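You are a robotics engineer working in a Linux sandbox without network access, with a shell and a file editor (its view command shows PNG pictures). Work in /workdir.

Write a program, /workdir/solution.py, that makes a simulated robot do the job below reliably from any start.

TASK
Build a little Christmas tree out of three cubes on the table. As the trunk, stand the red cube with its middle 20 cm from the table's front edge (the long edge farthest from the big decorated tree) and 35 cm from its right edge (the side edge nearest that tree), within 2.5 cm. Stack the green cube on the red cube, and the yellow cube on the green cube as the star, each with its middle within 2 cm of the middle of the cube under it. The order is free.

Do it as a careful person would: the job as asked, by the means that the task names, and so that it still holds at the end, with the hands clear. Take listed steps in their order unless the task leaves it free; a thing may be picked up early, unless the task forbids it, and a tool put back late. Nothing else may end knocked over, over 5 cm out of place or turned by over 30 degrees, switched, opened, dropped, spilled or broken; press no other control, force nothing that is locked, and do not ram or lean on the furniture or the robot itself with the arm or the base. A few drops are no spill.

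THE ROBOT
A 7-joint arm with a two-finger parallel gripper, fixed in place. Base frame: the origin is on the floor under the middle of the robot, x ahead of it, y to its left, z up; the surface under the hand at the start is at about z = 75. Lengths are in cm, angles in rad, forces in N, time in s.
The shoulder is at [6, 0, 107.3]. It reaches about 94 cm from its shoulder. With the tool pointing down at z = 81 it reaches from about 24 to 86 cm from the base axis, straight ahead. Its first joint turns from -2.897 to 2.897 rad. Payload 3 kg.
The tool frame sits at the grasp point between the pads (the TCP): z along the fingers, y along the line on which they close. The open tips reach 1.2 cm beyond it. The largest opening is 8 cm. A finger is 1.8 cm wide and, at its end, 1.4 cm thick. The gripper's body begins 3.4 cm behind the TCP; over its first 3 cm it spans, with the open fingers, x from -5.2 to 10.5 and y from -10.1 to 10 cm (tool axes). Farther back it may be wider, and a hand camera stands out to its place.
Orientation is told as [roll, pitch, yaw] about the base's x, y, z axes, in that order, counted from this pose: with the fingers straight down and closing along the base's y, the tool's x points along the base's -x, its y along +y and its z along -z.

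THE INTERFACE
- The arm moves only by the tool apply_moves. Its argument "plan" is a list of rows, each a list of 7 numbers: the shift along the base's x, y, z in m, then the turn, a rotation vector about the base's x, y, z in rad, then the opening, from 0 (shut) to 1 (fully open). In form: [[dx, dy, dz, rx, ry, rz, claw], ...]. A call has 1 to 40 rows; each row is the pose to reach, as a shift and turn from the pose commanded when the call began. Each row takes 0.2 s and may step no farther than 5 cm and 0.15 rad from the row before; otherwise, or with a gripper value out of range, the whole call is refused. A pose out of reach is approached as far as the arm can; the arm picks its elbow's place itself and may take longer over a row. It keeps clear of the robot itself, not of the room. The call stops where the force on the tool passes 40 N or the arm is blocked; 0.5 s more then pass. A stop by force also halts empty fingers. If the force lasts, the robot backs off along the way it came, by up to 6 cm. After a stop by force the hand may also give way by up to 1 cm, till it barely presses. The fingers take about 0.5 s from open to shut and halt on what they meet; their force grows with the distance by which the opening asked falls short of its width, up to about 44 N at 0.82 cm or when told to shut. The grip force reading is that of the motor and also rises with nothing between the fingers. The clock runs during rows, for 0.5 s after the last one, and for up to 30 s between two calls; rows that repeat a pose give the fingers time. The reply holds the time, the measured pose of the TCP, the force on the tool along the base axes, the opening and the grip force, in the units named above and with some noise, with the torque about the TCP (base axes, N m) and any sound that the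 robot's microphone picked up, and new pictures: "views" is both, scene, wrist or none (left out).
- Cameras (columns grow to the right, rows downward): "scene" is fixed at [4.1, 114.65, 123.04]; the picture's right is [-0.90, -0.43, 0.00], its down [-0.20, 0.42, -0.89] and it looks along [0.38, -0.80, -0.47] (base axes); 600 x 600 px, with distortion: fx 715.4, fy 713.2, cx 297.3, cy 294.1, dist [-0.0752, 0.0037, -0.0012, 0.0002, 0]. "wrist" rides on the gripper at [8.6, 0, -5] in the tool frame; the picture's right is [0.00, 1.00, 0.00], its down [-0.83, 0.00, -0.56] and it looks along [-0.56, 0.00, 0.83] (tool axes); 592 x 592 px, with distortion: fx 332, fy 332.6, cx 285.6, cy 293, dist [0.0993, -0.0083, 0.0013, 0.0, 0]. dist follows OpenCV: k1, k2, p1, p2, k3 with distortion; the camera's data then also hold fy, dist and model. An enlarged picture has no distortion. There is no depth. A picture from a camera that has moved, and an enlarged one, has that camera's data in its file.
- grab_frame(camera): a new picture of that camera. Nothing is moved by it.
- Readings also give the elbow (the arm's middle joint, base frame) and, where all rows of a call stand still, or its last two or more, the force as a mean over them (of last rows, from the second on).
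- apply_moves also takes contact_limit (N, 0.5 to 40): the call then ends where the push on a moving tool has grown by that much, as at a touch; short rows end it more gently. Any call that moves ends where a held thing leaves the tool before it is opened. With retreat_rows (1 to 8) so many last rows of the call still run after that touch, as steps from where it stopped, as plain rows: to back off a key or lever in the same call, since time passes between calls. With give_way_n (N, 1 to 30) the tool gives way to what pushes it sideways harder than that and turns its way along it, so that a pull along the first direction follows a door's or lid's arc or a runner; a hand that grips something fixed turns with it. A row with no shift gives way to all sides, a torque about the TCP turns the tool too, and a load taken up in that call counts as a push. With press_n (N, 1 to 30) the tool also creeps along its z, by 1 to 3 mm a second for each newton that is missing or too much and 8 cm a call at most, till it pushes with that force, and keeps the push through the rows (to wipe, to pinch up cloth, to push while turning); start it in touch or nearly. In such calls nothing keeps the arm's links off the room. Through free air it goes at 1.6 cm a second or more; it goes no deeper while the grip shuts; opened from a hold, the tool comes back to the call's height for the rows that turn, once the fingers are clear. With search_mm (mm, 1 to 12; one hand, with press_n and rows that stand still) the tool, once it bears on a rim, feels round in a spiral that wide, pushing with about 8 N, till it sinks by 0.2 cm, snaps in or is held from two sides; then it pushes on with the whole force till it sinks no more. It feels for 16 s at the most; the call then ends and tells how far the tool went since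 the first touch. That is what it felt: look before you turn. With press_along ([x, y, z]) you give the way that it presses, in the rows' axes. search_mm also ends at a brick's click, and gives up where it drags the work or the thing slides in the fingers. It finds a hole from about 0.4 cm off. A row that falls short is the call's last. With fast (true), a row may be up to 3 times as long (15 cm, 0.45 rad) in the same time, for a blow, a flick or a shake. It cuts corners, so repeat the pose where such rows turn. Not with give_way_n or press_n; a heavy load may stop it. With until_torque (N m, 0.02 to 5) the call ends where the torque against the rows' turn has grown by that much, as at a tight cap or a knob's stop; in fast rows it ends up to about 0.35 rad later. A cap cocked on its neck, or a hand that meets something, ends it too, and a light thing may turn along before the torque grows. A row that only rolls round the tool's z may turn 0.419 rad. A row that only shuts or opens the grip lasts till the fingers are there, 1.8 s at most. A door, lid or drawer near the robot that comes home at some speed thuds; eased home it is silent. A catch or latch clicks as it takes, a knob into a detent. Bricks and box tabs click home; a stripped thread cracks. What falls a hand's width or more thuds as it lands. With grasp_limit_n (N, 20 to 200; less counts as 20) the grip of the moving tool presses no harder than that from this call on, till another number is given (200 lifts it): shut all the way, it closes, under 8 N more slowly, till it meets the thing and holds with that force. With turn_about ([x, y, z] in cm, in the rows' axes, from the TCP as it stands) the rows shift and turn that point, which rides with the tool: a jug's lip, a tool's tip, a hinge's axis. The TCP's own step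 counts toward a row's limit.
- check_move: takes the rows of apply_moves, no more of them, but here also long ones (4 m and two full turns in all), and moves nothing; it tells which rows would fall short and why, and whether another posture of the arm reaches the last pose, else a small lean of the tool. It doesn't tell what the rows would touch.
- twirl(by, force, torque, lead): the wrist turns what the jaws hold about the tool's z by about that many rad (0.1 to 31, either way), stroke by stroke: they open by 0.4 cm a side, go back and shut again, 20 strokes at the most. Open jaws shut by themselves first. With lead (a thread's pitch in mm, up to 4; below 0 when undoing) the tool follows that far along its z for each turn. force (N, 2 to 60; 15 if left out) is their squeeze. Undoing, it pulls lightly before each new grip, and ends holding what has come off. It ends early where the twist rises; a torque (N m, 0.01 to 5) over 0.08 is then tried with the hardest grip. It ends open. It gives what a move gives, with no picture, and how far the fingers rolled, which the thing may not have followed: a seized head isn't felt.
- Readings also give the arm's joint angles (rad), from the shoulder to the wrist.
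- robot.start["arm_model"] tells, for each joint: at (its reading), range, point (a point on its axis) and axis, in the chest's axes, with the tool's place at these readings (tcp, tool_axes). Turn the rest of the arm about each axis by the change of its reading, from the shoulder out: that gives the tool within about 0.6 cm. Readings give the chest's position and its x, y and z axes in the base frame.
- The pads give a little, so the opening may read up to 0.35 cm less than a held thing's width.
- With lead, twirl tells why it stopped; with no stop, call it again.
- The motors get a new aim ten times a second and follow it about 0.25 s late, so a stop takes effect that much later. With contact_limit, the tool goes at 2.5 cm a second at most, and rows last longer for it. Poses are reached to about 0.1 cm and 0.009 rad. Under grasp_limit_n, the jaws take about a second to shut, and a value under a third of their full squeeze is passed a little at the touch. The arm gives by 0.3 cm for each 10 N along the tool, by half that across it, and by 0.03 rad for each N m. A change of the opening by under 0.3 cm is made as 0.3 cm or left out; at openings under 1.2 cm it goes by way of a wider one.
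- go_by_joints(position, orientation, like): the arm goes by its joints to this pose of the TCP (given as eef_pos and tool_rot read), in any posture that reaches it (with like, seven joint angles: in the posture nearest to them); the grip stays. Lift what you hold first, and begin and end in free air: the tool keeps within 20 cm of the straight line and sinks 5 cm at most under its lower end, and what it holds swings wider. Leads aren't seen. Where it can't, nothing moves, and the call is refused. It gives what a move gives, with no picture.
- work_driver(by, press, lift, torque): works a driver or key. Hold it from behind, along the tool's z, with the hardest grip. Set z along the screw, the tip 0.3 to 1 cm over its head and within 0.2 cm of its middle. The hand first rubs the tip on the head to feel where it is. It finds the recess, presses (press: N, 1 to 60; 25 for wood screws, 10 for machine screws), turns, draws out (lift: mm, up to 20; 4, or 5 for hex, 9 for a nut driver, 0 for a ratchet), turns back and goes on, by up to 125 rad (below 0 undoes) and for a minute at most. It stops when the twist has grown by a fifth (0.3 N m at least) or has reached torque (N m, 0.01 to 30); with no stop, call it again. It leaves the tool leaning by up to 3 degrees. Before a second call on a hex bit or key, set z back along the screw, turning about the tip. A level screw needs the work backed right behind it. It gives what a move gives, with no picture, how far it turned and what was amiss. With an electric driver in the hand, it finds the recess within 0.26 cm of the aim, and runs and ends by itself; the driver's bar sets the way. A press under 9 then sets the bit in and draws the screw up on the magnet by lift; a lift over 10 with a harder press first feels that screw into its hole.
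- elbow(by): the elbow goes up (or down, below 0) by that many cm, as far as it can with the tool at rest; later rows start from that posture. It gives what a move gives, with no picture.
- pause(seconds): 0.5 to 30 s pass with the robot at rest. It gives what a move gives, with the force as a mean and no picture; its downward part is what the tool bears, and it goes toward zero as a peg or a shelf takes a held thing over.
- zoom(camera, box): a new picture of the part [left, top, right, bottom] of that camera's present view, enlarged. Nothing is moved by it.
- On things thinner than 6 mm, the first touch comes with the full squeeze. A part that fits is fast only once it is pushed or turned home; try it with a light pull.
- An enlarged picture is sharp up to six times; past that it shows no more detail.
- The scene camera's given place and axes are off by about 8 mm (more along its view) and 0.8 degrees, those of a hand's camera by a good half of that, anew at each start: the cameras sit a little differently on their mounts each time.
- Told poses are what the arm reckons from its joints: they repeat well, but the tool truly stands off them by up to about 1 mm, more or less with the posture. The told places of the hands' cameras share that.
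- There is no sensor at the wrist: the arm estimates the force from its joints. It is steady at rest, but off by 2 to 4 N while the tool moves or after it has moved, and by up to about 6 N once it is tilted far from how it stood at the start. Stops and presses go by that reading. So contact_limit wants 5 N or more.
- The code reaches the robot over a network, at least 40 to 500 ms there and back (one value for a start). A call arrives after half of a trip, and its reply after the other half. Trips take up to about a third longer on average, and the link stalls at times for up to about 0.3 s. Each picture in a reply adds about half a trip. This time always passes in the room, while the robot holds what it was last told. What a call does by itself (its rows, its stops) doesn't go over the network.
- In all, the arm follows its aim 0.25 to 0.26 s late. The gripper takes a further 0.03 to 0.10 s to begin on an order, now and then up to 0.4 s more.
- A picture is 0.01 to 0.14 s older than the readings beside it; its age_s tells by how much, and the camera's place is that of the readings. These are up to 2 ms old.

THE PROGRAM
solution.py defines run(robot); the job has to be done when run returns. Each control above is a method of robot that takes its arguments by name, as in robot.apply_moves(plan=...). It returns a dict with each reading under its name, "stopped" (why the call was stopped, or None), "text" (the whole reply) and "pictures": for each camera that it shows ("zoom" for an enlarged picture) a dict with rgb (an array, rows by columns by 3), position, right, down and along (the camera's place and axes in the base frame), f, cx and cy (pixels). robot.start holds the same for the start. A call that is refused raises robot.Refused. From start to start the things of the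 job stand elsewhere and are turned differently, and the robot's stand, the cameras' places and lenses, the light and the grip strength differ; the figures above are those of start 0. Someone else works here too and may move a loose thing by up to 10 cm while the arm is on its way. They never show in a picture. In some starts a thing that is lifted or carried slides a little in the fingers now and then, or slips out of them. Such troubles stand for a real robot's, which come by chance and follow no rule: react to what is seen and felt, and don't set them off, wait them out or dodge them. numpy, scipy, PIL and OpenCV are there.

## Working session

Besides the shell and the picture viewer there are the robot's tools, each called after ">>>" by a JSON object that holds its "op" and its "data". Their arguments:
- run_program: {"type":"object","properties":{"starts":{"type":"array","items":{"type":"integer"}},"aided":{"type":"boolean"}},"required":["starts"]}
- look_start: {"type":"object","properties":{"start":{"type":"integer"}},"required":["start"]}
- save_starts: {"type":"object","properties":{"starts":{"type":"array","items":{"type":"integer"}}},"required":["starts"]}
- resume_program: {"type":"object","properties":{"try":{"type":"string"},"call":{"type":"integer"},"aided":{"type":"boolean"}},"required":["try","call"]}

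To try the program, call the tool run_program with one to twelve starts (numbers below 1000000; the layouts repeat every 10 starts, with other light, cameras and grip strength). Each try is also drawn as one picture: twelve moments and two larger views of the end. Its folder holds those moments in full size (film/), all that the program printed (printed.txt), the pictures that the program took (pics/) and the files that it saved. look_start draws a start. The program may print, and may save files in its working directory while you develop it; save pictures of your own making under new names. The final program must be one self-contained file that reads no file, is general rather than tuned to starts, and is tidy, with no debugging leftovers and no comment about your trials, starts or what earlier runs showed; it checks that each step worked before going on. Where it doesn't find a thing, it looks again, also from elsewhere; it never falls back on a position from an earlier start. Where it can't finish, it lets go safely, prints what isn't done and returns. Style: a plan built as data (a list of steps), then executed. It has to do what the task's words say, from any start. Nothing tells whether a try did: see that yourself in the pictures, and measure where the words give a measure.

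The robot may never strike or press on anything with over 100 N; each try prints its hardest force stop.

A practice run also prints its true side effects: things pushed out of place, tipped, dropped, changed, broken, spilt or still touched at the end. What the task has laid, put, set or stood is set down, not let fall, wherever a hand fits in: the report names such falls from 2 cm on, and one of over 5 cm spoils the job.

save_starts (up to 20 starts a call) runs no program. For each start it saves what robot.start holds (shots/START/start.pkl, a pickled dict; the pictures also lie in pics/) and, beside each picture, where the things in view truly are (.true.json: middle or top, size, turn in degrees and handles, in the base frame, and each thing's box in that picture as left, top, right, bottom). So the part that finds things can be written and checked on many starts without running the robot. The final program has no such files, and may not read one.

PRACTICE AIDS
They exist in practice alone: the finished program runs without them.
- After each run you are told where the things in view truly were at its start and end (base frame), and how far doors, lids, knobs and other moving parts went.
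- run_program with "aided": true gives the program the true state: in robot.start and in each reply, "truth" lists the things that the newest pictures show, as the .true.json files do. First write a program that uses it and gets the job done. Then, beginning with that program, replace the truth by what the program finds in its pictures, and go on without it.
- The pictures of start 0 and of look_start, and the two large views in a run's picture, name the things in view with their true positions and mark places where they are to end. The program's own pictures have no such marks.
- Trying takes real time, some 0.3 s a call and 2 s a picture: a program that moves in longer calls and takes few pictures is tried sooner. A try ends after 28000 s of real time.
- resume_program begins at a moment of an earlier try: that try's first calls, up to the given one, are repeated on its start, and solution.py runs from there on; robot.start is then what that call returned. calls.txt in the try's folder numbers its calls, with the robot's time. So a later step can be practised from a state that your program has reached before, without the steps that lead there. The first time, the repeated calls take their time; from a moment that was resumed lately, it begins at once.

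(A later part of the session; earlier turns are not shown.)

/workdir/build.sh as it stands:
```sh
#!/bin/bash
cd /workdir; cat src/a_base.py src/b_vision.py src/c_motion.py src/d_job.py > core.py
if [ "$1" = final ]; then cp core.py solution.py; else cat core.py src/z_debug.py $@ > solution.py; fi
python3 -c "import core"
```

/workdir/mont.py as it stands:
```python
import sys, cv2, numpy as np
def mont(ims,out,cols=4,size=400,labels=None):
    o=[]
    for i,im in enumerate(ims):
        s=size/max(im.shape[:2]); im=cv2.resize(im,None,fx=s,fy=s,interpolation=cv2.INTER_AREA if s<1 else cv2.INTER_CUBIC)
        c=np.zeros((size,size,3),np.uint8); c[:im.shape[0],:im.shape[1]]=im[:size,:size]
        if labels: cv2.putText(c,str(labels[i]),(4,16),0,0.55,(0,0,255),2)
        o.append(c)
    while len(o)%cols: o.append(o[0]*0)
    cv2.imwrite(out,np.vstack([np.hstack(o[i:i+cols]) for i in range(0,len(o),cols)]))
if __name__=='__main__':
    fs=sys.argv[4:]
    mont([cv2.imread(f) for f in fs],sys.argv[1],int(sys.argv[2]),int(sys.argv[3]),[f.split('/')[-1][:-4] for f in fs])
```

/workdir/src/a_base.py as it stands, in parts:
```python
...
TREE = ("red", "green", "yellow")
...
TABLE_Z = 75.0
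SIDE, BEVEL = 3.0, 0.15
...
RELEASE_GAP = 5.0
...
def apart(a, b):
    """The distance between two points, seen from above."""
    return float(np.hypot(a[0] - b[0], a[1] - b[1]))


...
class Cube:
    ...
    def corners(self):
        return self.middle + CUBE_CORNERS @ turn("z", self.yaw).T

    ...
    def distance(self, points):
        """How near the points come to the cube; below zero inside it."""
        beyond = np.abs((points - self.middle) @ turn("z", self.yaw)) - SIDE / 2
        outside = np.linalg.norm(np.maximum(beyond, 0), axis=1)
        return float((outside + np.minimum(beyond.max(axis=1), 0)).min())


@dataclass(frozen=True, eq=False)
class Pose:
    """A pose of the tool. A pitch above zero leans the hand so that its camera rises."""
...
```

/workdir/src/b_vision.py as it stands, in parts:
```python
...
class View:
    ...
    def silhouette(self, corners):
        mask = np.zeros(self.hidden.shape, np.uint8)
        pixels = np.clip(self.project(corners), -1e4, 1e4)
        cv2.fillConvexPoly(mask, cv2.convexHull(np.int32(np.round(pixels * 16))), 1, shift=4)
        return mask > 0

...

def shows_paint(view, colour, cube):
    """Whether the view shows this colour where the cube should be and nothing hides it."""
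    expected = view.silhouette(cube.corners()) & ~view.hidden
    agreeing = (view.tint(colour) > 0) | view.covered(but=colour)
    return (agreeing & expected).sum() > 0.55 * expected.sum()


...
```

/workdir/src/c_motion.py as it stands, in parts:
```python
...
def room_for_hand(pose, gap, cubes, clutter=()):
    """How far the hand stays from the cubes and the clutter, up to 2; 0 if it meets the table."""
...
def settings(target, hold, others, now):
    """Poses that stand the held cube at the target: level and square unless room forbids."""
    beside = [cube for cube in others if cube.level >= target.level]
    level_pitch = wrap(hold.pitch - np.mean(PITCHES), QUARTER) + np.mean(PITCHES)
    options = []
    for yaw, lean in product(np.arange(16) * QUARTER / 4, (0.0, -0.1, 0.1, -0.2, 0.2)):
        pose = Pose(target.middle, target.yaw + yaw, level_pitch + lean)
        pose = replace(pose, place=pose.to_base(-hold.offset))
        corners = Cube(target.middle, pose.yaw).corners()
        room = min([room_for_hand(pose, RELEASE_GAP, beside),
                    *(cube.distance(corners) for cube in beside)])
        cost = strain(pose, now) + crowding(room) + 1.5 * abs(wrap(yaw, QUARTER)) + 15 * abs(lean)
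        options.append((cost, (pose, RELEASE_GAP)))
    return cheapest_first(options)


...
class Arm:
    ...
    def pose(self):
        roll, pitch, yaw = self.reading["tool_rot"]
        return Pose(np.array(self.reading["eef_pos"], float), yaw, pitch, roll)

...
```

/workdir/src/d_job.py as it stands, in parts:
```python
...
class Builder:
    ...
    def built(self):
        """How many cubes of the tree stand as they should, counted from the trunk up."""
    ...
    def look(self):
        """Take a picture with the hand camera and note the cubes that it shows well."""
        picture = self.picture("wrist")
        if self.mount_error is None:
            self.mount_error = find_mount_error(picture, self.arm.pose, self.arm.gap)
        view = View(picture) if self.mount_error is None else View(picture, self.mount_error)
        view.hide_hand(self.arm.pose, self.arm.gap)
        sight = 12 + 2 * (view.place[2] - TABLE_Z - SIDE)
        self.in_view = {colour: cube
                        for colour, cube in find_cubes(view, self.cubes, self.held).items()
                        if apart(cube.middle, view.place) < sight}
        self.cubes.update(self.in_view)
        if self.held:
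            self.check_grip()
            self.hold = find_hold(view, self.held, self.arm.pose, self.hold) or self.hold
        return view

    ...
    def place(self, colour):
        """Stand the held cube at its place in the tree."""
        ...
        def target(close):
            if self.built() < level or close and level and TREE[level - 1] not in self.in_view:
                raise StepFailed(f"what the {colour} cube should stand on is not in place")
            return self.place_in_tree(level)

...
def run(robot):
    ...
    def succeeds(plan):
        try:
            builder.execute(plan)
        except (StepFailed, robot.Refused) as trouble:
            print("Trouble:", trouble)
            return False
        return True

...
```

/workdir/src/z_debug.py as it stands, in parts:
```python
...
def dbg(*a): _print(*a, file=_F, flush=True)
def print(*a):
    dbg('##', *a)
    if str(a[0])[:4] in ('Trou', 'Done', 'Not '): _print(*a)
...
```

```bash
cd /workdir && awk '/shoved/{f=1} f' runs/013_start51/dbg.txt | cut -c1-220 | head -30; python3 - <<'E'
import glob,re,numpy as np
for r in sorted(glob.glob('/workdir/runs/01[123]*')):
    F=[np.linalg.norm(eval(m)) for m in re.findall(r'F (\[[^]]*\])',open(r+'/dbg.txt').read())]
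    print(r[14:], round(max(F),1), end='; ')
E
```

```text
!! shoved
 chose grasp the red cube [31.73 81.52 77.13] twist 2.33 pitch 0.80 gap 7.0 spare 1.3 room 2.00 skew 0.00
   mv 16  t 64.8 [41.85, 56.08, 91.58] [0.004, 0.626, 2.164] F [-1.3, -0.4, -1.0] gap 6.96 0.1
   mv 16  t 68.7 [31.72, 81.48, 84.1] [0.0, 0.798, -2.688] F [-0.1, -0.5, -1.6] gap 6.96 0.0
 look 9 red [33.15 83.13 76.5 ] -20 err[ 0.05 -0.07  0.  ] -0d; yellow [46.89 70.18 76.5 ] 34 err[-0.11  0.08  0.  ] -1d; blue [25.33 79.5  76.5 ] -44 err[-0.87 -0.4   0.  ] 1d
 chose grasp the red cube [33.   82.72 77.15] twist 3.11 pitch 0.60 gap 7.0 spare 1.4 room 0.86 skew 0.00
   mv 10  t 72.8 [33.01, 82.74, 84.2] [-0.007, 0.602, -1.923] F [1.6, 0.5, 0.0] gap 6.96 0.0
 look 10 red [33.11 83.11 76.5 ] -20 err[ 0.01 -0.09  0.  ] -0d; blue [26.26 79.94 76.5 ] -44 err[0.06 0.04 0.  ] 1d
 chose grasp the red cube [32.95 82.7  77.15] twist 3.10 pitch 0.60 gap 7.0 spare 1.4 room 0.83 skew 0.00
   mv 2  t 75.3 [32.99, 82.67, 82.06] [0.009, 0.6, -1.925] F [0.0, 1.3, -0.5] gap 6.96 0.1
   mv 13 T t 78.8 [32.9, 82.69, 77.21] [-0.007, 0.599, -1.924] F [-0.3, 0.2, 1.1] gap 6.96 0.0
 look 11 red [33.09 83.07 76.5 ] -20 err[-0.01 -0.13  0.  ] 0d
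   mv 4  t 82.2 [32.91, 82.69, 77.22] [-0.007, 0.599, -1.924] F [-0.3, 0.2, 1.1] gap 2.92 42.3
   mv 4  t 83.8 [32.94, 82.7, 81.92] [-0.007, 0.599, -1.924] F [0.1, -0.3, -2.4] gap 2.92 42.3
 look 12  HOLD [-0.03  0.    0.84] 0.60 err[ 0.09 -0.08  0.01] tilt0
## place red
 chose set the red cube down [33.99 45.88 77.21] twist 2.90 pitch 0.60 gap 5.0 spare 32.6 room 2.00 
   mv 20  t 89.9 [33.96, 45.88, 81.89] [0.0, 0.602, -2.358] F [0.5, 1.1, 0.1] gap 2.92 42.0
 look 13  HOLD [-0.04  0.    0.89] 0.60 err[-0.01 -0.09  0.04] tilt0
 chose set the red cube down [33.98 45.87 77.25] twist 2.90 pitch 0.60 gap 5.0 spare 32.6 room 2.00 
   mv 3  t 92.4 [34.0, 45.84, 78.63] [0.0, 0.602, -2.358] F [-0.6, -0.4, 0.4] gap 2.92 42.3
   mv 17 T t 95.8 [33.95, 45.9, 77.27] [0.009, 0.597, -2.361] F [-1.0, -0.4, 2.2] gap 2.92 42.2 stopped in row 13: the force on the tool changed by as much as was asked; the commanded pose now lies on the row's line, as 
 look 14  HOLD [-0.02  0.    0.87] 0.60 err[-0.01 -0.07  0.04] tilt1
   mv 4  t 98.7 [33.97, 45.9, 77.28] [0.009, 0.597, -2.361] F [-0.5, 0.1, 0.7] gap 5.03 0.0
   mv 6  t 100.6 [33.98, 45.87, 83.95] [0.009, 0.597, -2.363] F [-1.0, 0.0, -1.1] gap 5.03 0.1
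## inspect red
   mv 17  t 104.8 [30.58, 40.3, 87.64] [-0.003, 0.284, 2.403] F [0.7, 0.0, 0.6] gap 7.99 0.1
   mv 16  t 108.8 [27.57, 35.1, 91.03] [0.0, 0.002, 1.018] F [0.8, 1.7, -2.0] gap 7.99 0.1
 look 15 red [34.29 46.01 76.5 ] -44 err[-0.01 -0.29  0.  ] 2d; green [62.23 55.95 76.5 ] -22 err[-0.47 -0.85  0.  ] -1d; yellow [46.75 69.17 76.5 ] 37 err[-0.25 -0.93  0.  ] 2d
## pick green
011_start30 3.4; 011_start31 3.9; 011_start32 2.8; 011_start33 3.7; 011_start34 3.1; 011_start35 3.7; 011_start36 3.2; 011_start37 3.3; 011_start38 3.1; 011_start39 1.7; 012_start40 2.3; 012_start41 4.8; 012_start42 3.4; 012_start43 2.0; 012_start44 2.9; 012_start45 3.2; 012_start46 3.9; 012_start47 4.1; 012_start48 27.3; 012_start49 3.4; 013_start41 4.7; 013_start50 2.9; 013_start51 3.7; 013_start52 25.4; 013_start53 3.0; 013_start54 3.5; 013_start55 4.3; 013_start56 4.4; 013_start57 3.7; 013_start58 2.7; 013_start59 4.3; 
```

```bash
cd /workdir && python3 show.py f 013_start52:5,7 013_start51:9,15; cat ev.py; grep -n "look" runs/01[123]*/dbg.txt | python3 -c "
import sys,re,numpy as np
for l in sys.stdin:
    for m in re.finditer(r'(red|green|yellow) \[([^]]*)\] \S+ err\[([^]]*)\]',l):
        e=np.array(m[3].split(),float)
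        if np.linalg.norm(e)>0.9: print(l.split(':')[0][5:-8], re.search(r'look \d+',l)[0], m[1], m[2], e)
"
```

```text
import sys,glob,os
from show import *
np.set_printoptions(precision=2,suppress=True,linewidth=200)
E=[];H=[]
for run in sorted(sum([glob.glob('/workdir/runs/'+a) for a in sys.argv[1:]],[])):
    run=os.path.basename(run)
    for k,r in enumerate(load(run)):
        v,pose=view_of(r); T=[t for t in r['truth'] if t['name']=='cube']; used=[]
        f=find_cubes(v,{c:Cube(**x) for c,x in r['known'].items()},r['held'])
        sight=12+2*(v.place[2]-78)
        for c,x in f.items():
            if apart(x.middle,v.place)>sight: continue
            t=min(T,key=lambda t:np.linalg.norm(t['centre']-x.middle)); e=x.middle-t['centre']; d=np.degrees(wrap(x.yaw-np.radians(t['yaw']),QUARTER))
            if c=='blue' and len(T)<4: continue
            used.append(t); E.append([np.linalg.norm(e),abs(d)])
            if np.linalg.norm(e)>.9 or abs(d)>12: print(run,k,c,e,round(d))
        if r['held'] and r['gap']>2:
            h=find_hold(v,r['held'],pose,Hold(**r['hold'])); t=min(T,key=lambda t:np.linalg.norm(t['centre']-pose.place)); used.append(t)
            if h is None: print(run,k,'no hold')
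            else:
                e=h.offset-(t['centre']-pose.place)@pose.axes; d=abs(np.degrees(h.pitch-pose.pitch))-t['tilt']; H.append([*e,d])
                if np.linalg.norm(e)>.4 or abs(d)>5: print(run,k,'hold',e,round(d))
        for t in T:
            if not any(t is u for u in used) and apart(t['centre'],v.place)<sight-1:
                m=v.silhouette(Cube(np.array(t['centre']),np.radians(t['yaw'])).corners()); px=v.project(np.array(t['centre']))
                if m.sum() and (m&~v.hidden).sum()>.8*m.sum() and 20<px.min() and px.max()<570: print(run,k,'missed',t['centre'],r['held'])
print(len(E),np.percentile(E,[50,95,100],axis=0)); print(len(H),np.percentile(H,[0,5,50,95,100],axis=0))
012_start46 look 19 green 51.5  56.41 76.5  [1.6  1.31 0.  ]
012_start47 look 30 yellow 57.58 34.8  76.5  [0.68 0.9  0.  ]
012_start48 look 11 green 43.88 46.44 76.5  [ 1.38 -0.76  0.  ]
012_start49 look 26 yellow 42.93 45.72 82.5  [ 1.23 -0.58  3.  ]
012_start49 look 40 yellow 42.91 45.72 82.5  [ 1.21 -0.58  3.  ]
013_start51 look 15 green 62.23 55.95 76.5  [-0.47 -0.85  0.  ]
013_start51 look 15 yellow 46.75 69.17 76.5  [-0.25 -0.93  0.  ]
013_start51 look 20 green 62.3  55.99 76.5  [-0.4  -0.81  0.  ]
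013_start51 look 26 yellow 46.75 69.16 76.5  [-0.25 -0.94  0.  ]
013_start52 look 5 red 38.98 71.91 76.5  [-2.92  2.81  0.  ]
013_start59 look 11 yellow 55.03 50.65 76.5  [-0.87 -0.45  0.  ]
```

View /workdir/pics/a.png

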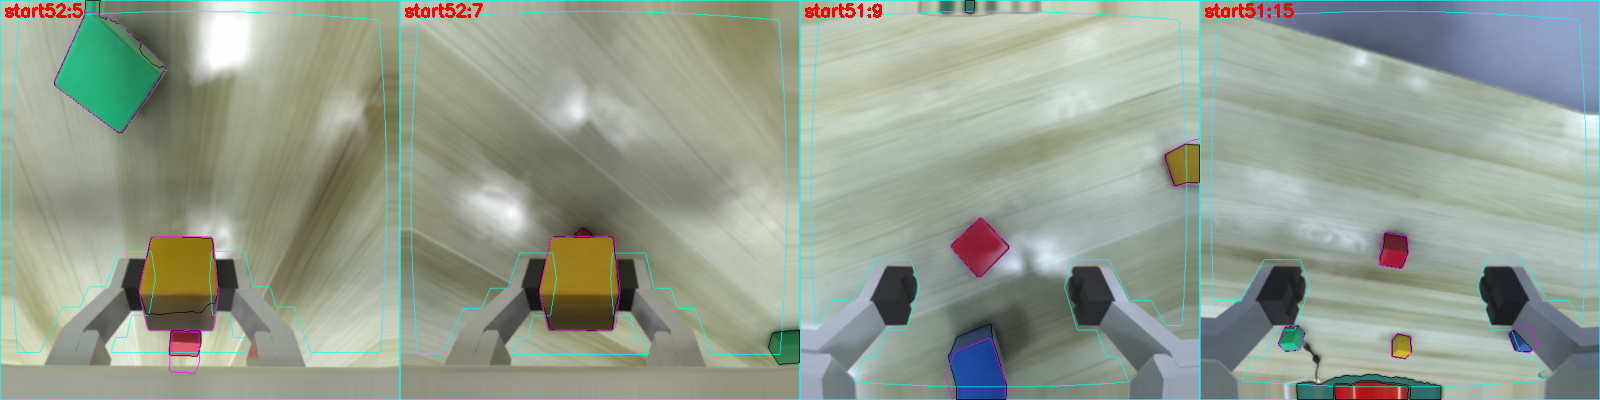

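```bash
cd /workdir && python3 - <<'E'
def sub(p,a,b):
    s=open(p).read(); assert s.count(a)==1,(p,a); open(p,'w').write(s.replace(a,b))
sub('src/d_job.py','''        sight = 12 + 2 * (view.place[2] - TABLE_Z - SIDE)
''','')
sub('src/d_job.py','''                        if apart(cube.middle, view.place) < sight}
''','''                        if apart(cube.middle, self.arm.pose.place) < 10 or is_in_sight(view, cube)}
''')
sub('src/b_vision.py','''def shows_paint(''','''def is_in_sight(view, cube):
    """Whether a cube is seen steeply and wholly enough for its place to be trusted."""
    shape = view.silhouette(cube.corners())
    steep = apart(cube.middle, view.place) < 12 + 2 * (view.place[2] - TABLE_Z - SIDE)
    return steep and (shape & view.hidden).sum() < 0.25 * shape.sum()


def shows_paint(''')
sub('src/d_job.py','''            if self.built() < level or close and level and TREE[level - 1] not in self.in_view:
''','''            if close and level and (self.built() < level or TREE[level - 1] not in self.in_view):
''')
sub('src/a_base.py','''        return float((outside + np.minimum(beyond.max(axis=1), 0)).min())
''','''        return float((outside + np.minimum(beyond.max(axis=1), 0)).min())

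    def room_beside(self, other):
        return min(self.distance(other.corners()), other.distance(self.corners()))
''')
sub('src/c_motion.py','''        corners = Cube(target.middle, pose.yaw).corners()
        room = min([room_for_hand(pose, RELEASE_GAP, beside),
                    *(cube.distance(corners) for cube in beside)])
''','''        room = min([room_for_hand(pose, RELEASE_GAP, beside),
                    *(Cube(target.middle, pose.yaw).room_beside(cube) for cube in beside)])
''')
sub('src/d_job.py','except (StepFailed, robot.Refused) as','except (StepFailed, robot.Refused, ValueError, cv2.error) as')
E
cat > f3.py <<'E'
FAULTS = {
 0: [('slide','green',0.3,0.4,0.7),('slide','yellow',-0.5,0.5,0.17)],
 1: [('slide','green',0.9,0.7,0.0),('slide','yellow',-0.7,1.0,0.0)],
 2: [('shove','red','yellow',('red',3.6,-2.6),0.0), ('shove','green','yellow',('spot',3.2,-2.8),0.1)],
 3: [('shove','green','green',('green',6,6),0.5), ('slide','yellow',0.2,0.2,0.5)],
 4: [('shove','red','blue',('spot',0.5,0.5),0.0)],
 5: [('drop','red','lift',0.9),('drop','green','carry',0.6),('drop','yellow','carry',0.1)],
 6: [('shove','red','red',('red',-7.5,3),0.2), ('slide','yellow',0.0,0.0,-0.3)],
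 7: [('shove','green','green',('green',7,5),0.3),('late','yellow',0,2.0)],
 8: [('shove','green','yellow',('green',-3.9,1.4),0.0)],
 9: [('drop','green','carry',0.72),('drop','yellow','carry',0.5),('drop','yellow','carry',0.72)],
}
E
./build.sh src/y_faults.py f3.py && python3 -c "import solution"
```

```text
(no output)
```

>>> {"op": "run_program", "data": {"starts": [60,61,62,63,64,65,66,67,68,69], "aided": true}}

```text
start 60: the program ran to its end; ended at 153 s after 86 calls; force stops 0; side effects: none; picture: runs/014_start60/film.png
truly, at the start (base frame, cm): cube middle [29.2, 75.6, 76.5], turned -64.0 degrees; table front edge top [7.0, 63.6, 75.0], turned -45.0 degrees; cube middle [59.8, 48.5, 76.5], turned -167.0 degrees; cube middle [47.9, 56.2, 76.5], turned -58.0 degrees
truly, at the end (base frame, cm): cube middle [38.1, 43.3, 76.5], turned -45.0 degrees; table front edge top [7.0, 63.6, 75.0], turned -45.0 degrees; cube middle [38.1, 43.4, 79.5], turned -136.0 degrees; cube middle [38.2, 43.4, 82.5], turned -47.0 degrees; cube middle [22.3, 73.8, 76.5], turned -45.0 degrees
FAULT ('slide', 'green', 0.3, 0.4, 0.7)
FAULT ('slide', 'yellow', -0.5, 0.5, 0.17)
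Done: the red, green and yellow cubes stand stacked at the trunk's place.

start 61: the program ran to its end; ended at 140 s after 85 calls; force stops 0; side effects: none; picture: runs/014_start61/film.png
truly, at the start (base frame, cm): cube middle [32.1, 82.6, 76.5], turned -62.0 degrees; table front edge top [3.5, 67.2, 75.0], turned -45.0 degrees; cube middle [62.7, 56.8, 76.5], turned -21.0 degrees; cube middle [47.0, 70.1, 76.5], turned 125.0 degrees
truly, at the end (base frame, cm): cube middle [34.3, 46.6, 76.5], turned -44.0 degrees; table front edge top [3.5, 67.2, 75.0], turned -45.0 degrees; cube middle [34.4, 46.7, 79.5], turned -44.0 degrees; cube middle [34.5, 47.0, 82.5], turned 136.0 degrees
truly, parts that move: read key slides from 0 (shut) to 2 (open) mm: -0 at the start, -0 to -0 on the way, -0 at the end
FAULT ('slide', 'green', 0.9, 0.7, 0.0)
FAULT ('slide', 'yellow', -0.7, 1.0, 0.0)
Done: the red, green and yellow cubes stand stacked at the trunk's place.

start 62: the program ran to its end; ended at 218 s after 128 calls; force stops 0; side effects: none; picture: runs/014_start62/film.png
truly, at the start (base frame, cm): cube middle [41.9, 69.1, 76.5], turned 44.0 degrees; table front edge top [10.6, 67.2, 75.0], turned -45.0 degrees; cube middle [61.4, 55.9, 76.5], turned -81.0 degrees; cube middle [53.5, 58.9, 76.5], turned -41.0 degrees; cube middle [22.8, 80.4, 76.5], turned -45.0 degrees
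truly, at the end (base frame, cm): cube middle [41.1, 46.5, 76.5], turned 45.0 degrees; table front edge top [10.6, 67.2, 75.0], turned -45.0 degrees; cube middle [41.1, 46.5, 79.5], turned -44.0 degrees; cube middle [41.1, 46.4, 82.5], turned -136.0 degrees
truly, parts that move: read key slides from 0 (shut) to 2 (open) mm: -0 at the start, -0 to -0 on the way, -0 at the end
FAULT ('shove', 'red', 'yellow', ('red', 3.6, -2.6), 0.0)
FAULT ('shove', 'green', 'yellow', ('spot', 3.2, -2.8), 0.1)
Trouble: the yellow cube is not where it was
Done: the red, green and yellow cubes stand stacked at the trunk's place.

start 63: the program ran to its end; ended at 152 s after 107 calls; force stops 0; side effects: none; picture: runs/014_start63/film.png
truly, at the start (base frame, cm): cube middle [33.4, 69.5, 76.5], turned 123.0 degrees; table front edge top [7.1, 63.6, 75.0], turned -45.0 degrees; cube middle [59.0, 50.2, 76.5], turned 68.0 degrees; cube middle [47.7, 58.9, 76.5], turned -17.0 degrees
truly, at the end (base frame, cm): cube middle [37.8, 42.8, 76.5], turned 135.0 degrees; table front edge top [7.1, 63.6, 75.0], turned -45.0 degrees; cube middle [37.8, 42.8, 79.5], turned 45.0 degrees; cube middle [37.8, 42.8, 82.5], turned -45.0 degrees
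FAULT ('shove', 'green', 'green', ('green', 6, 6), 0.5)
FAULT ('slide', 'yellow', 0.2, 0.2, 0.5)
Done: the red, green and yellow cubes stand stacked at the trunk's place.

start 64: the program ran to its end; ended at 307 s after 216 calls; force stops 0; side effects: spare blue cube was pushed out of place; picture: runs/014_start64/film.png
truly, at the start (base frame, cm): cube middle [38.1, 67.4, 76.5], turned -68.0 degrees; table front edge top [14.1, 63.6, 75.0], turned -45.0 degrees; cube middle [65.8, 45.7, 76.5], turned -21.0 degrees; cube middle [58.0, 50.1, 76.5], turned -23.0 degrees
truly, at the end (base frame, cm): cube middle [49.8, 54.0, 76.5], turned -45.0 degrees; table front edge top [14.1, 63.6, 75.0], turned -45.0 degrees; cube middle [65.8, 45.7, 76.5], turned -21.0 degrees; cube middle [58.0, 50.1, 76.5], turned -23.0 degrees; cube middle [45.4, 43.1, 76.5], turned -45.0 degrees; barrel plug middle [75.5, 58.8, 75.5], turned 153.0 degrees; ferrite bead middle [77.7, 64.3, 75.6], turned 155.0 degrees; fairy light middle [81.3, 82.7, 75.9]; fairy light middle [72.2, 90.3, 75.5]
FAULT ('shove', 'red', 'blue', ('spot', 0.5, 0.5), 0.0)
Trouble: the hand has no room or reach to set the red cube down
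Trouble: the hand has no room or reach to set the red cube down
Trouble: the hand has no room or reach to set the red cube down
Trouble: the hand has no room or reach to set the red cube down
Trouble: the hand has no room or reach to set the red cube down
Trouble: the hand has no room or reach to set the red cube down
Trouble: the hand has no room or reach to set the red cube down
Trouble: the hand has no room or reach to set the red cube down
Not done. Not seen to stand in the tree: red, green, yellow

start 65: the program ran to its end; ended at 183 s after 127 calls; force stops 0; side effects: none; picture: runs/014_start65/film.png
truly, at the start (base frame, cm): cube middle [37.5, 78.6, 76.5], turned -33.0 degrees; cube middle [61.4, 61.1, 76.5], turned 80.0 degrees; cube middle [48.8, 68.2, 76.5], turned 27.0 degrees
truly, at the end (base frame, cm): cube middle [41.3, 46.4, 76.5], turned -45.0 degrees; cube middle [41.3, 46.5, 79.5], turned 45.0 degrees; cube middle [41.3, 46.5, 82.5], turned 45.0 degrees; cube middle [31.2, 77.9, 76.5], turned -45.0 degrees
truly, parts that move: turntable key slides from 0 (shut) to 2 (open) mm: -0 at the start, -0 to -0 on the way, -0 at the end
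FAULT ('drop', 'red', 'lift', 0.9)
Trouble: the red cube has left the fingers
FAULT ('drop', 'green', 'carry', 0.6)
Trouble: the green cube has left the fingers
FAULT ('drop', 'yellow', 'carry', 0.1)
Trouble: the yellow cube has left the fingers
Done: the red, green and yellow cubes stand stacked at the trunk's place.

start 66: the program ran to its end; ended at 136 s after 99 calls; force stops 0; side effects: none; picture: runs/014_start66/film.png
truly, at the start (base frame, cm): cube middle [36.3, 69.4, 76.5], turned -147.0 degrees; table front edge top [10.6, 67.2, 75.0], turned -45.0 degrees; cube middle [58.6, 53.4, 76.5], turned 72.0 degrees; cube middle [43.1, 62.6, 76.5], turned -23.0 degrees; cube middle [25.0, 71.6, 76.5], turned -45.0 degrees
truly, at the end (base frame, cm): cube middle [41.6, 46.6, 76.5], turned -135.0 degrees; table front edge top [10.6, 67.2, 75.0], turned -45.0 degrees; cube middle [41.7, 46.7, 79.5], turned 44.0 degrees; cube middle [41.6, 46.6, 82.5], turned -46.0 degrees; cube middle [25.0, 71.6, 76.5], turned -45.0 degrees
FAULT ('shove', 'red', 'red', ('red', -7.5, 3), 0.2)
FAULT ('slide', 'yellow', 0.0, 0.0, -0.3)
Done: the red, green and yellow cubes stand stacked at the trunk's place.

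start 67: the program ran to its end; ended at 136 s after 97 calls; force stops 0; side effects: none; picture: runs/014_start67/film.png
truly, at the start (base frame, cm): cube middle [46.5, 59.6, 76.5], turned -152.0 degrees; table front edge top [17.7, 46.0, 75.0], turned -45.0 degrees; cube middle [75.9, 36.5, 76.5], turned 112.0 degrees; cube middle [59.2, 48.0, 76.5], turned -15.0 degrees; cube middle [39.2, 57.6, 76.5], turned -45.0 degrees
truly, at the end (base frame, cm): cube middle [48.5, 25.2, 76.5], turned -135.0 degrees; table front edge top [17.7, 46.0, 75.0], turned -45.0 degrees; cube middle [48.6, 25.2, 79.5], turned 136.0 degrees; cube middle [48.6, 25.3, 82.5], turned -44.0 degrees; cube middle [39.2, 57.6, 76.5], turned -45.0 degrees
truly, parts that move: read key slides from 0 (shut) to 2 (open) mm: -0 at the start, -0 to -0 on the way, -0 at the end; turntable key slides from 0 (shut) to 2 (open) mm: -0 at the start, -0 to -0 on the way, -0 at the end
FAULT ('shove', 'green', 'green', ('green', 7, 5), 0.3)
Trouble: the hand has no room or reach to set the green cube down
Done: the red, green and yellow cubes stand stacked at the trunk's place.

start 68: the program ran to its end; ended at 156 s after 112 calls; force stops 0; side effects: none; picture: runs/014_start68/film.png
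truly, at the start (base frame, cm): cube middle [43.3, 73.3, 76.5], turned -32.0 degrees; table front edge top [10.6, 67.2, 75.0], turned -45.0 degrees; cube middle [65.0, 56.6, 76.5], turned -160.0 degrees; cube middle [59.8, 58.4, 76.5], turned -51.0 degrees
truly, at the end (base frame, cm): cube middle [41.7, 46.7, 76.5], turned -45.0 degrees; table front edge top [10.6, 67.2, 75.0], turned -45.0 degrees; cube middle [41.8, 46.8, 79.5], turned -135.0 degrees; cube middle [41.6, 47.0, 82.5], turned -135.0 degrees; cube middle [30.6, 77.3, 76.5], turned -45.0 degrees
truly, parts that move: read key slides from 0 (shut) to 2 (open) mm: -0 at the start, -0 to -0 on the way, -0 at the end
FAULT ('shove', 'green', 'yellow', ('green', -3.9, 1.4), 0.0)
Done: the red, green and yellow cubes stand stacked at the trunk's place.

start 69: the program ran to its end; ended at 194 s after 113 calls; force stops 0; side effects: none; picture: runs/014_start69/film.png
truly, at the start (base frame, cm): cube middle [37.5, 69.1, 76.5], turned -38.0 degrees; cube middle [62.0, 49.0, 76.5], turned -21.0 degrees; cube middle [55.9, 51.1, 76.5], turned -130.0 degrees; cube middle [25.5, 72.1, 76.5], turned -45.0 degrees
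truly, at the end (base frame, cm): cube middle [41.5, 46.8, 76.5], turned -45.0 degrees; cube middle [41.6, 47.1, 79.5], turned -45.0 degrees; cube middle [41.5, 47.1, 82.5], turned -131.0 degrees; cube middle [25.5, 72.1, 76.5], turned -45.0 degrees
FAULT ('drop', 'green', 'carry', 0.72)
Trouble: the green cube has left the fingers
FAULT ('drop', 'yellow', 'carry', 0.5)
Trouble: the yellow cube has left the fingers
FAULT ('drop', 'yellow', 'carry', 0.72)
Done: the red, green and yellow cubes stand stacked at the trunk's place.
```

```bash
cd /workdir && python3 - <<'E'
import glob,re,numpy as np
for r in sorted(glob.glob('/workdir/runs/014*')):
    F=[np.linalg.norm(eval(m)) for m in re.findall(r'F (\[[^]]*\])',open(r+'/dbg.txt').read())]
    print(r[14:], round(max(F),1), end='; ')
E
echo; for s in 60 63 66; do echo == $s; grep -E "FAULT|HOLD" runs/014_start$s/dbg.txt | sed 's/look \([0-9]*\).*HOLD/\1 HOLD/' | tail -9; done; timeout 550 python3 ev.py '014_start6[0123]' '014_start6[5689]' | tail -50
```

```text
014_start60 3.0; 014_start61 3.7; 014_start62 3.4; 014_start63 2.6; 014_start64 3.4; 014_start65 3.6; 014_start66 3.0; 014_start67 3.0; 014_start68 3.0; 014_start69 4.0; 
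== 60
!! FAULT ('slide', 'green', 0.3, 0.4, 0.7)
 13 HOLD [0.14 0.   0.23] 0.01 err[-0.08 -0.04  0.12] tilt0
 14 HOLD [0.11 0.   0.25] 0.01 err[-0.01 -0.01  0.07] tilt0
 15 HOLD [0.14 0.   0.21] 0.01 err[ 0.03 -0.11  0.06] tilt0
!! FAULT ('slide', 'yellow', -0.5, 0.5, 0.17)
 19 HOLD [-0.03  0.    0.43] -0.28 err[-0.34 -0.28  0.34] tilt10
 20 HOLD [-0.46  0.    0.74] 0.25 err[-0.01  0.04 -0.02] tilt26
 21 HOLD [-0.44  0.    0.68] 0.25 err[0.04 0.02 0.05] tilt4
 22 HOLD [-0.4  0.   0.7] 0.25 err[-0.03 -0.02  0.04] tilt4
== 63
 12 HOLD [0.08 0.   0.31] -0.00 err[-0.1   0.02  0.09] tilt6
 13 HOLD [0.09 0.   0.32] -0.00 err[-0.11  0.06  0.06] tilt6
 18 HOLD [0.04 0.   0.41] -0.20 err[-0.11  0.03  0.09] tilt0
 19 HOLD [-0.02  0.    0.48] -0.20 err[-0.05 -0.01 -0.03] tilt0
 20 HOLD [-0.03  0.    0.51] -0.20 err[-0.    0.05 -0.01] tilt0
!! FAULT ('slide', 'yellow', 0.2, 0.2, 0.5)
 25 HOLD [0.06 0.   0.31] 0.00 err[-0.1  -0.11  0.06] tilt0
 26 HOLD [0.05 0.   0.33] 0.00 err[-0.08 -0.06  0.01] tilt0
 27 HOLD [0.07 0.   0.29] 0.00 err[-0.09 -0.06  0.04] tilt0
== 66
 12 HOLD [0.04 0.   0.39] -0.00 err[-0.1  -0.06  0.01] tilt0
 13 HOLD [0.09 0.   0.41] -0.00 err[-0.11 -0.08 -0.03] tilt0
 17 HOLD [0.19 0.   0.41] 0.00 err[ 0.   -0.1   0.01] tilt0
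 18 HOLD [0.21 0.   0.38] 0.00 err[-0.02 -0.02 -0.05] tilt0
 19 HOLD [0.22 0.   0.39] 0.00 err[-0.09 -0.14 -0.01] tilt0
!! FAULT ('slide', 'yellow', 0.0, 0.0, -0.3)
 23 HOLD [0.18 0.   0.3 ] -0.33 err[-0.06 -0.06 -0.03] tilt18
 24 HOLD [0.03 0.   0.44] -0.33 err[ 0.06  0.04 -0.12] tilt1
 25 HOLD [0.11 0.   0.35] -0.33 err[-0.04 -0.02 -0.02] tilt1
014_start60 19 hold [ 0.44 -0.05 -0.34] 6
014_start60 23 green [-0.11  0.22  0.  ] 12
014_start61 1 missed [47.0, 70.1, 76.5] None
014_start61 7 missed [26.2, 79.9, 76.5] red
014_start62 2 missed [61.4, 55.9, 76.5] None
014_start62 3 missed [61.4, 55.9, 76.5] None
014_start62 4 missed [41.9, 69.1, 76.5] yellow
014_start62 4 missed [61.4, 55.9, 76.5] yellow
014_start62 5 missed [41.9, 69.1, 76.5] yellow
014_start62 6 missed [41.9, 69.1, 76.5] yellow
014_start62 9 missed [45.7, 66.4, 76.5] None
014_start62 10 missed [45.7, 66.4, 76.5] red
014_start62 18 no hold
014_start62 22 missed [44.2, 43.7, 76.5] green
014_start62 23 missed [44.2, 43.7, 76.5] green
014_start62 24 missed [44.2, 43.7, 76.5] None
014_start62 28 missed [44.2, 43.7, 76.5] None
014_start62 29 missed [41.2, 46.5, 76.5] None
014_start62 30 missed [41.2, 46.5, 76.5] None
014_start62 31 missed [41.2, 46.5, 76.5] None
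014_start62 31 missed [44.2, 43.7, 76.5] None
014_start62 32 missed [41.2, 46.5, 76.5] yellow
014_start62 34 green [-0.4  -0.03  0.  ] -18
014_start65 5 missed [37.7, 78.9, 76.5] red
014_start65 8 missed [31.2, 77.9, 76.5] None
014_start65 9 missed [37.7, 78.9, 76.5] None
014_start65 10 missed [31.2, 77.9, 76.5] red
014_start66 7 no hold
014_start68 10 green [0.76 0.58 0.  ] 4
014_start68 13 missed [65.0, 56.6, 76.5] None
014_start68 19 missed [65.0, 56.6, 76.5] None
014_start68 21 hold [ 0.21 -0.07  0.06] 11
014_start68 22 hold [ 0.08 -0.03 -0.07] -12
014_start68 23 hold [ 0.06 -0.06 -0.05] -12
014_start69 13 missed [45.2, 47.7, 76.5] green
014_start69 25 missed [47.3, 49.0, 76.5] yellow
014_start69 28 missed [41.5, 46.7, 76.5] None
014_start69 30 missed [41.5, 46.7, 76.5] yellow
014_start69 33 missed [25.5, 72.1, 76.5] None
351 [[ 0.13  0.62]
 [ 0.52  4.22]
 [ 0.95 18.05]]
91 [[ -0.1   -0.1   -0.34 -11.87]
 [ -0.05  -0.08  -0.14  -1.  ]
 [  0.07   0.    -0.04   0.  ]
 [  0.22   0.07   0.06   0.32]
 [  0.44   0.09   0.14  11.11]]
```

```bash
cd /workdir && python3 show.py f 014_start60:19 014_start68:21,22 014_start66:7 014_start62:2,18,24,28,29,31 014_start65:9 014_start68:13; grep -E "look (2[0-3])" runs/014_start68/dbg.txt
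```

```text
 look 20 yellow [61.23 57.78 76.5 ] -1 err[ 0.03 -0.02  0.  ] 0d HOLD [0.07 0.   0.27] -0.20 err[-0.11 -0.07  0.02] tilt1
 look 21 red [41.68 46.53 76.5 ] 44 err[-0.02 -0.07  0.  ] -1d HOLD [0.12 0.   0.36] -0.41 err[-0.08 -0.18 -0.1 ] tilt1
 look 22 red [41.62 46.53 76.5 ] 45 err[-0.08 -0.07  0.  ] -0d HOLD [0.04 0.   0.3 ] -0.41 err[-0.05 -0.09  0.03] tilt12
 look 23 red [41.63 46.52 76.5 ] 45 err[-0.07 -0.08  0.  ] -0d HOLD [0.05 0.   0.28] -0.41 err[-0.01 -0.09  0.02] tilt12
```

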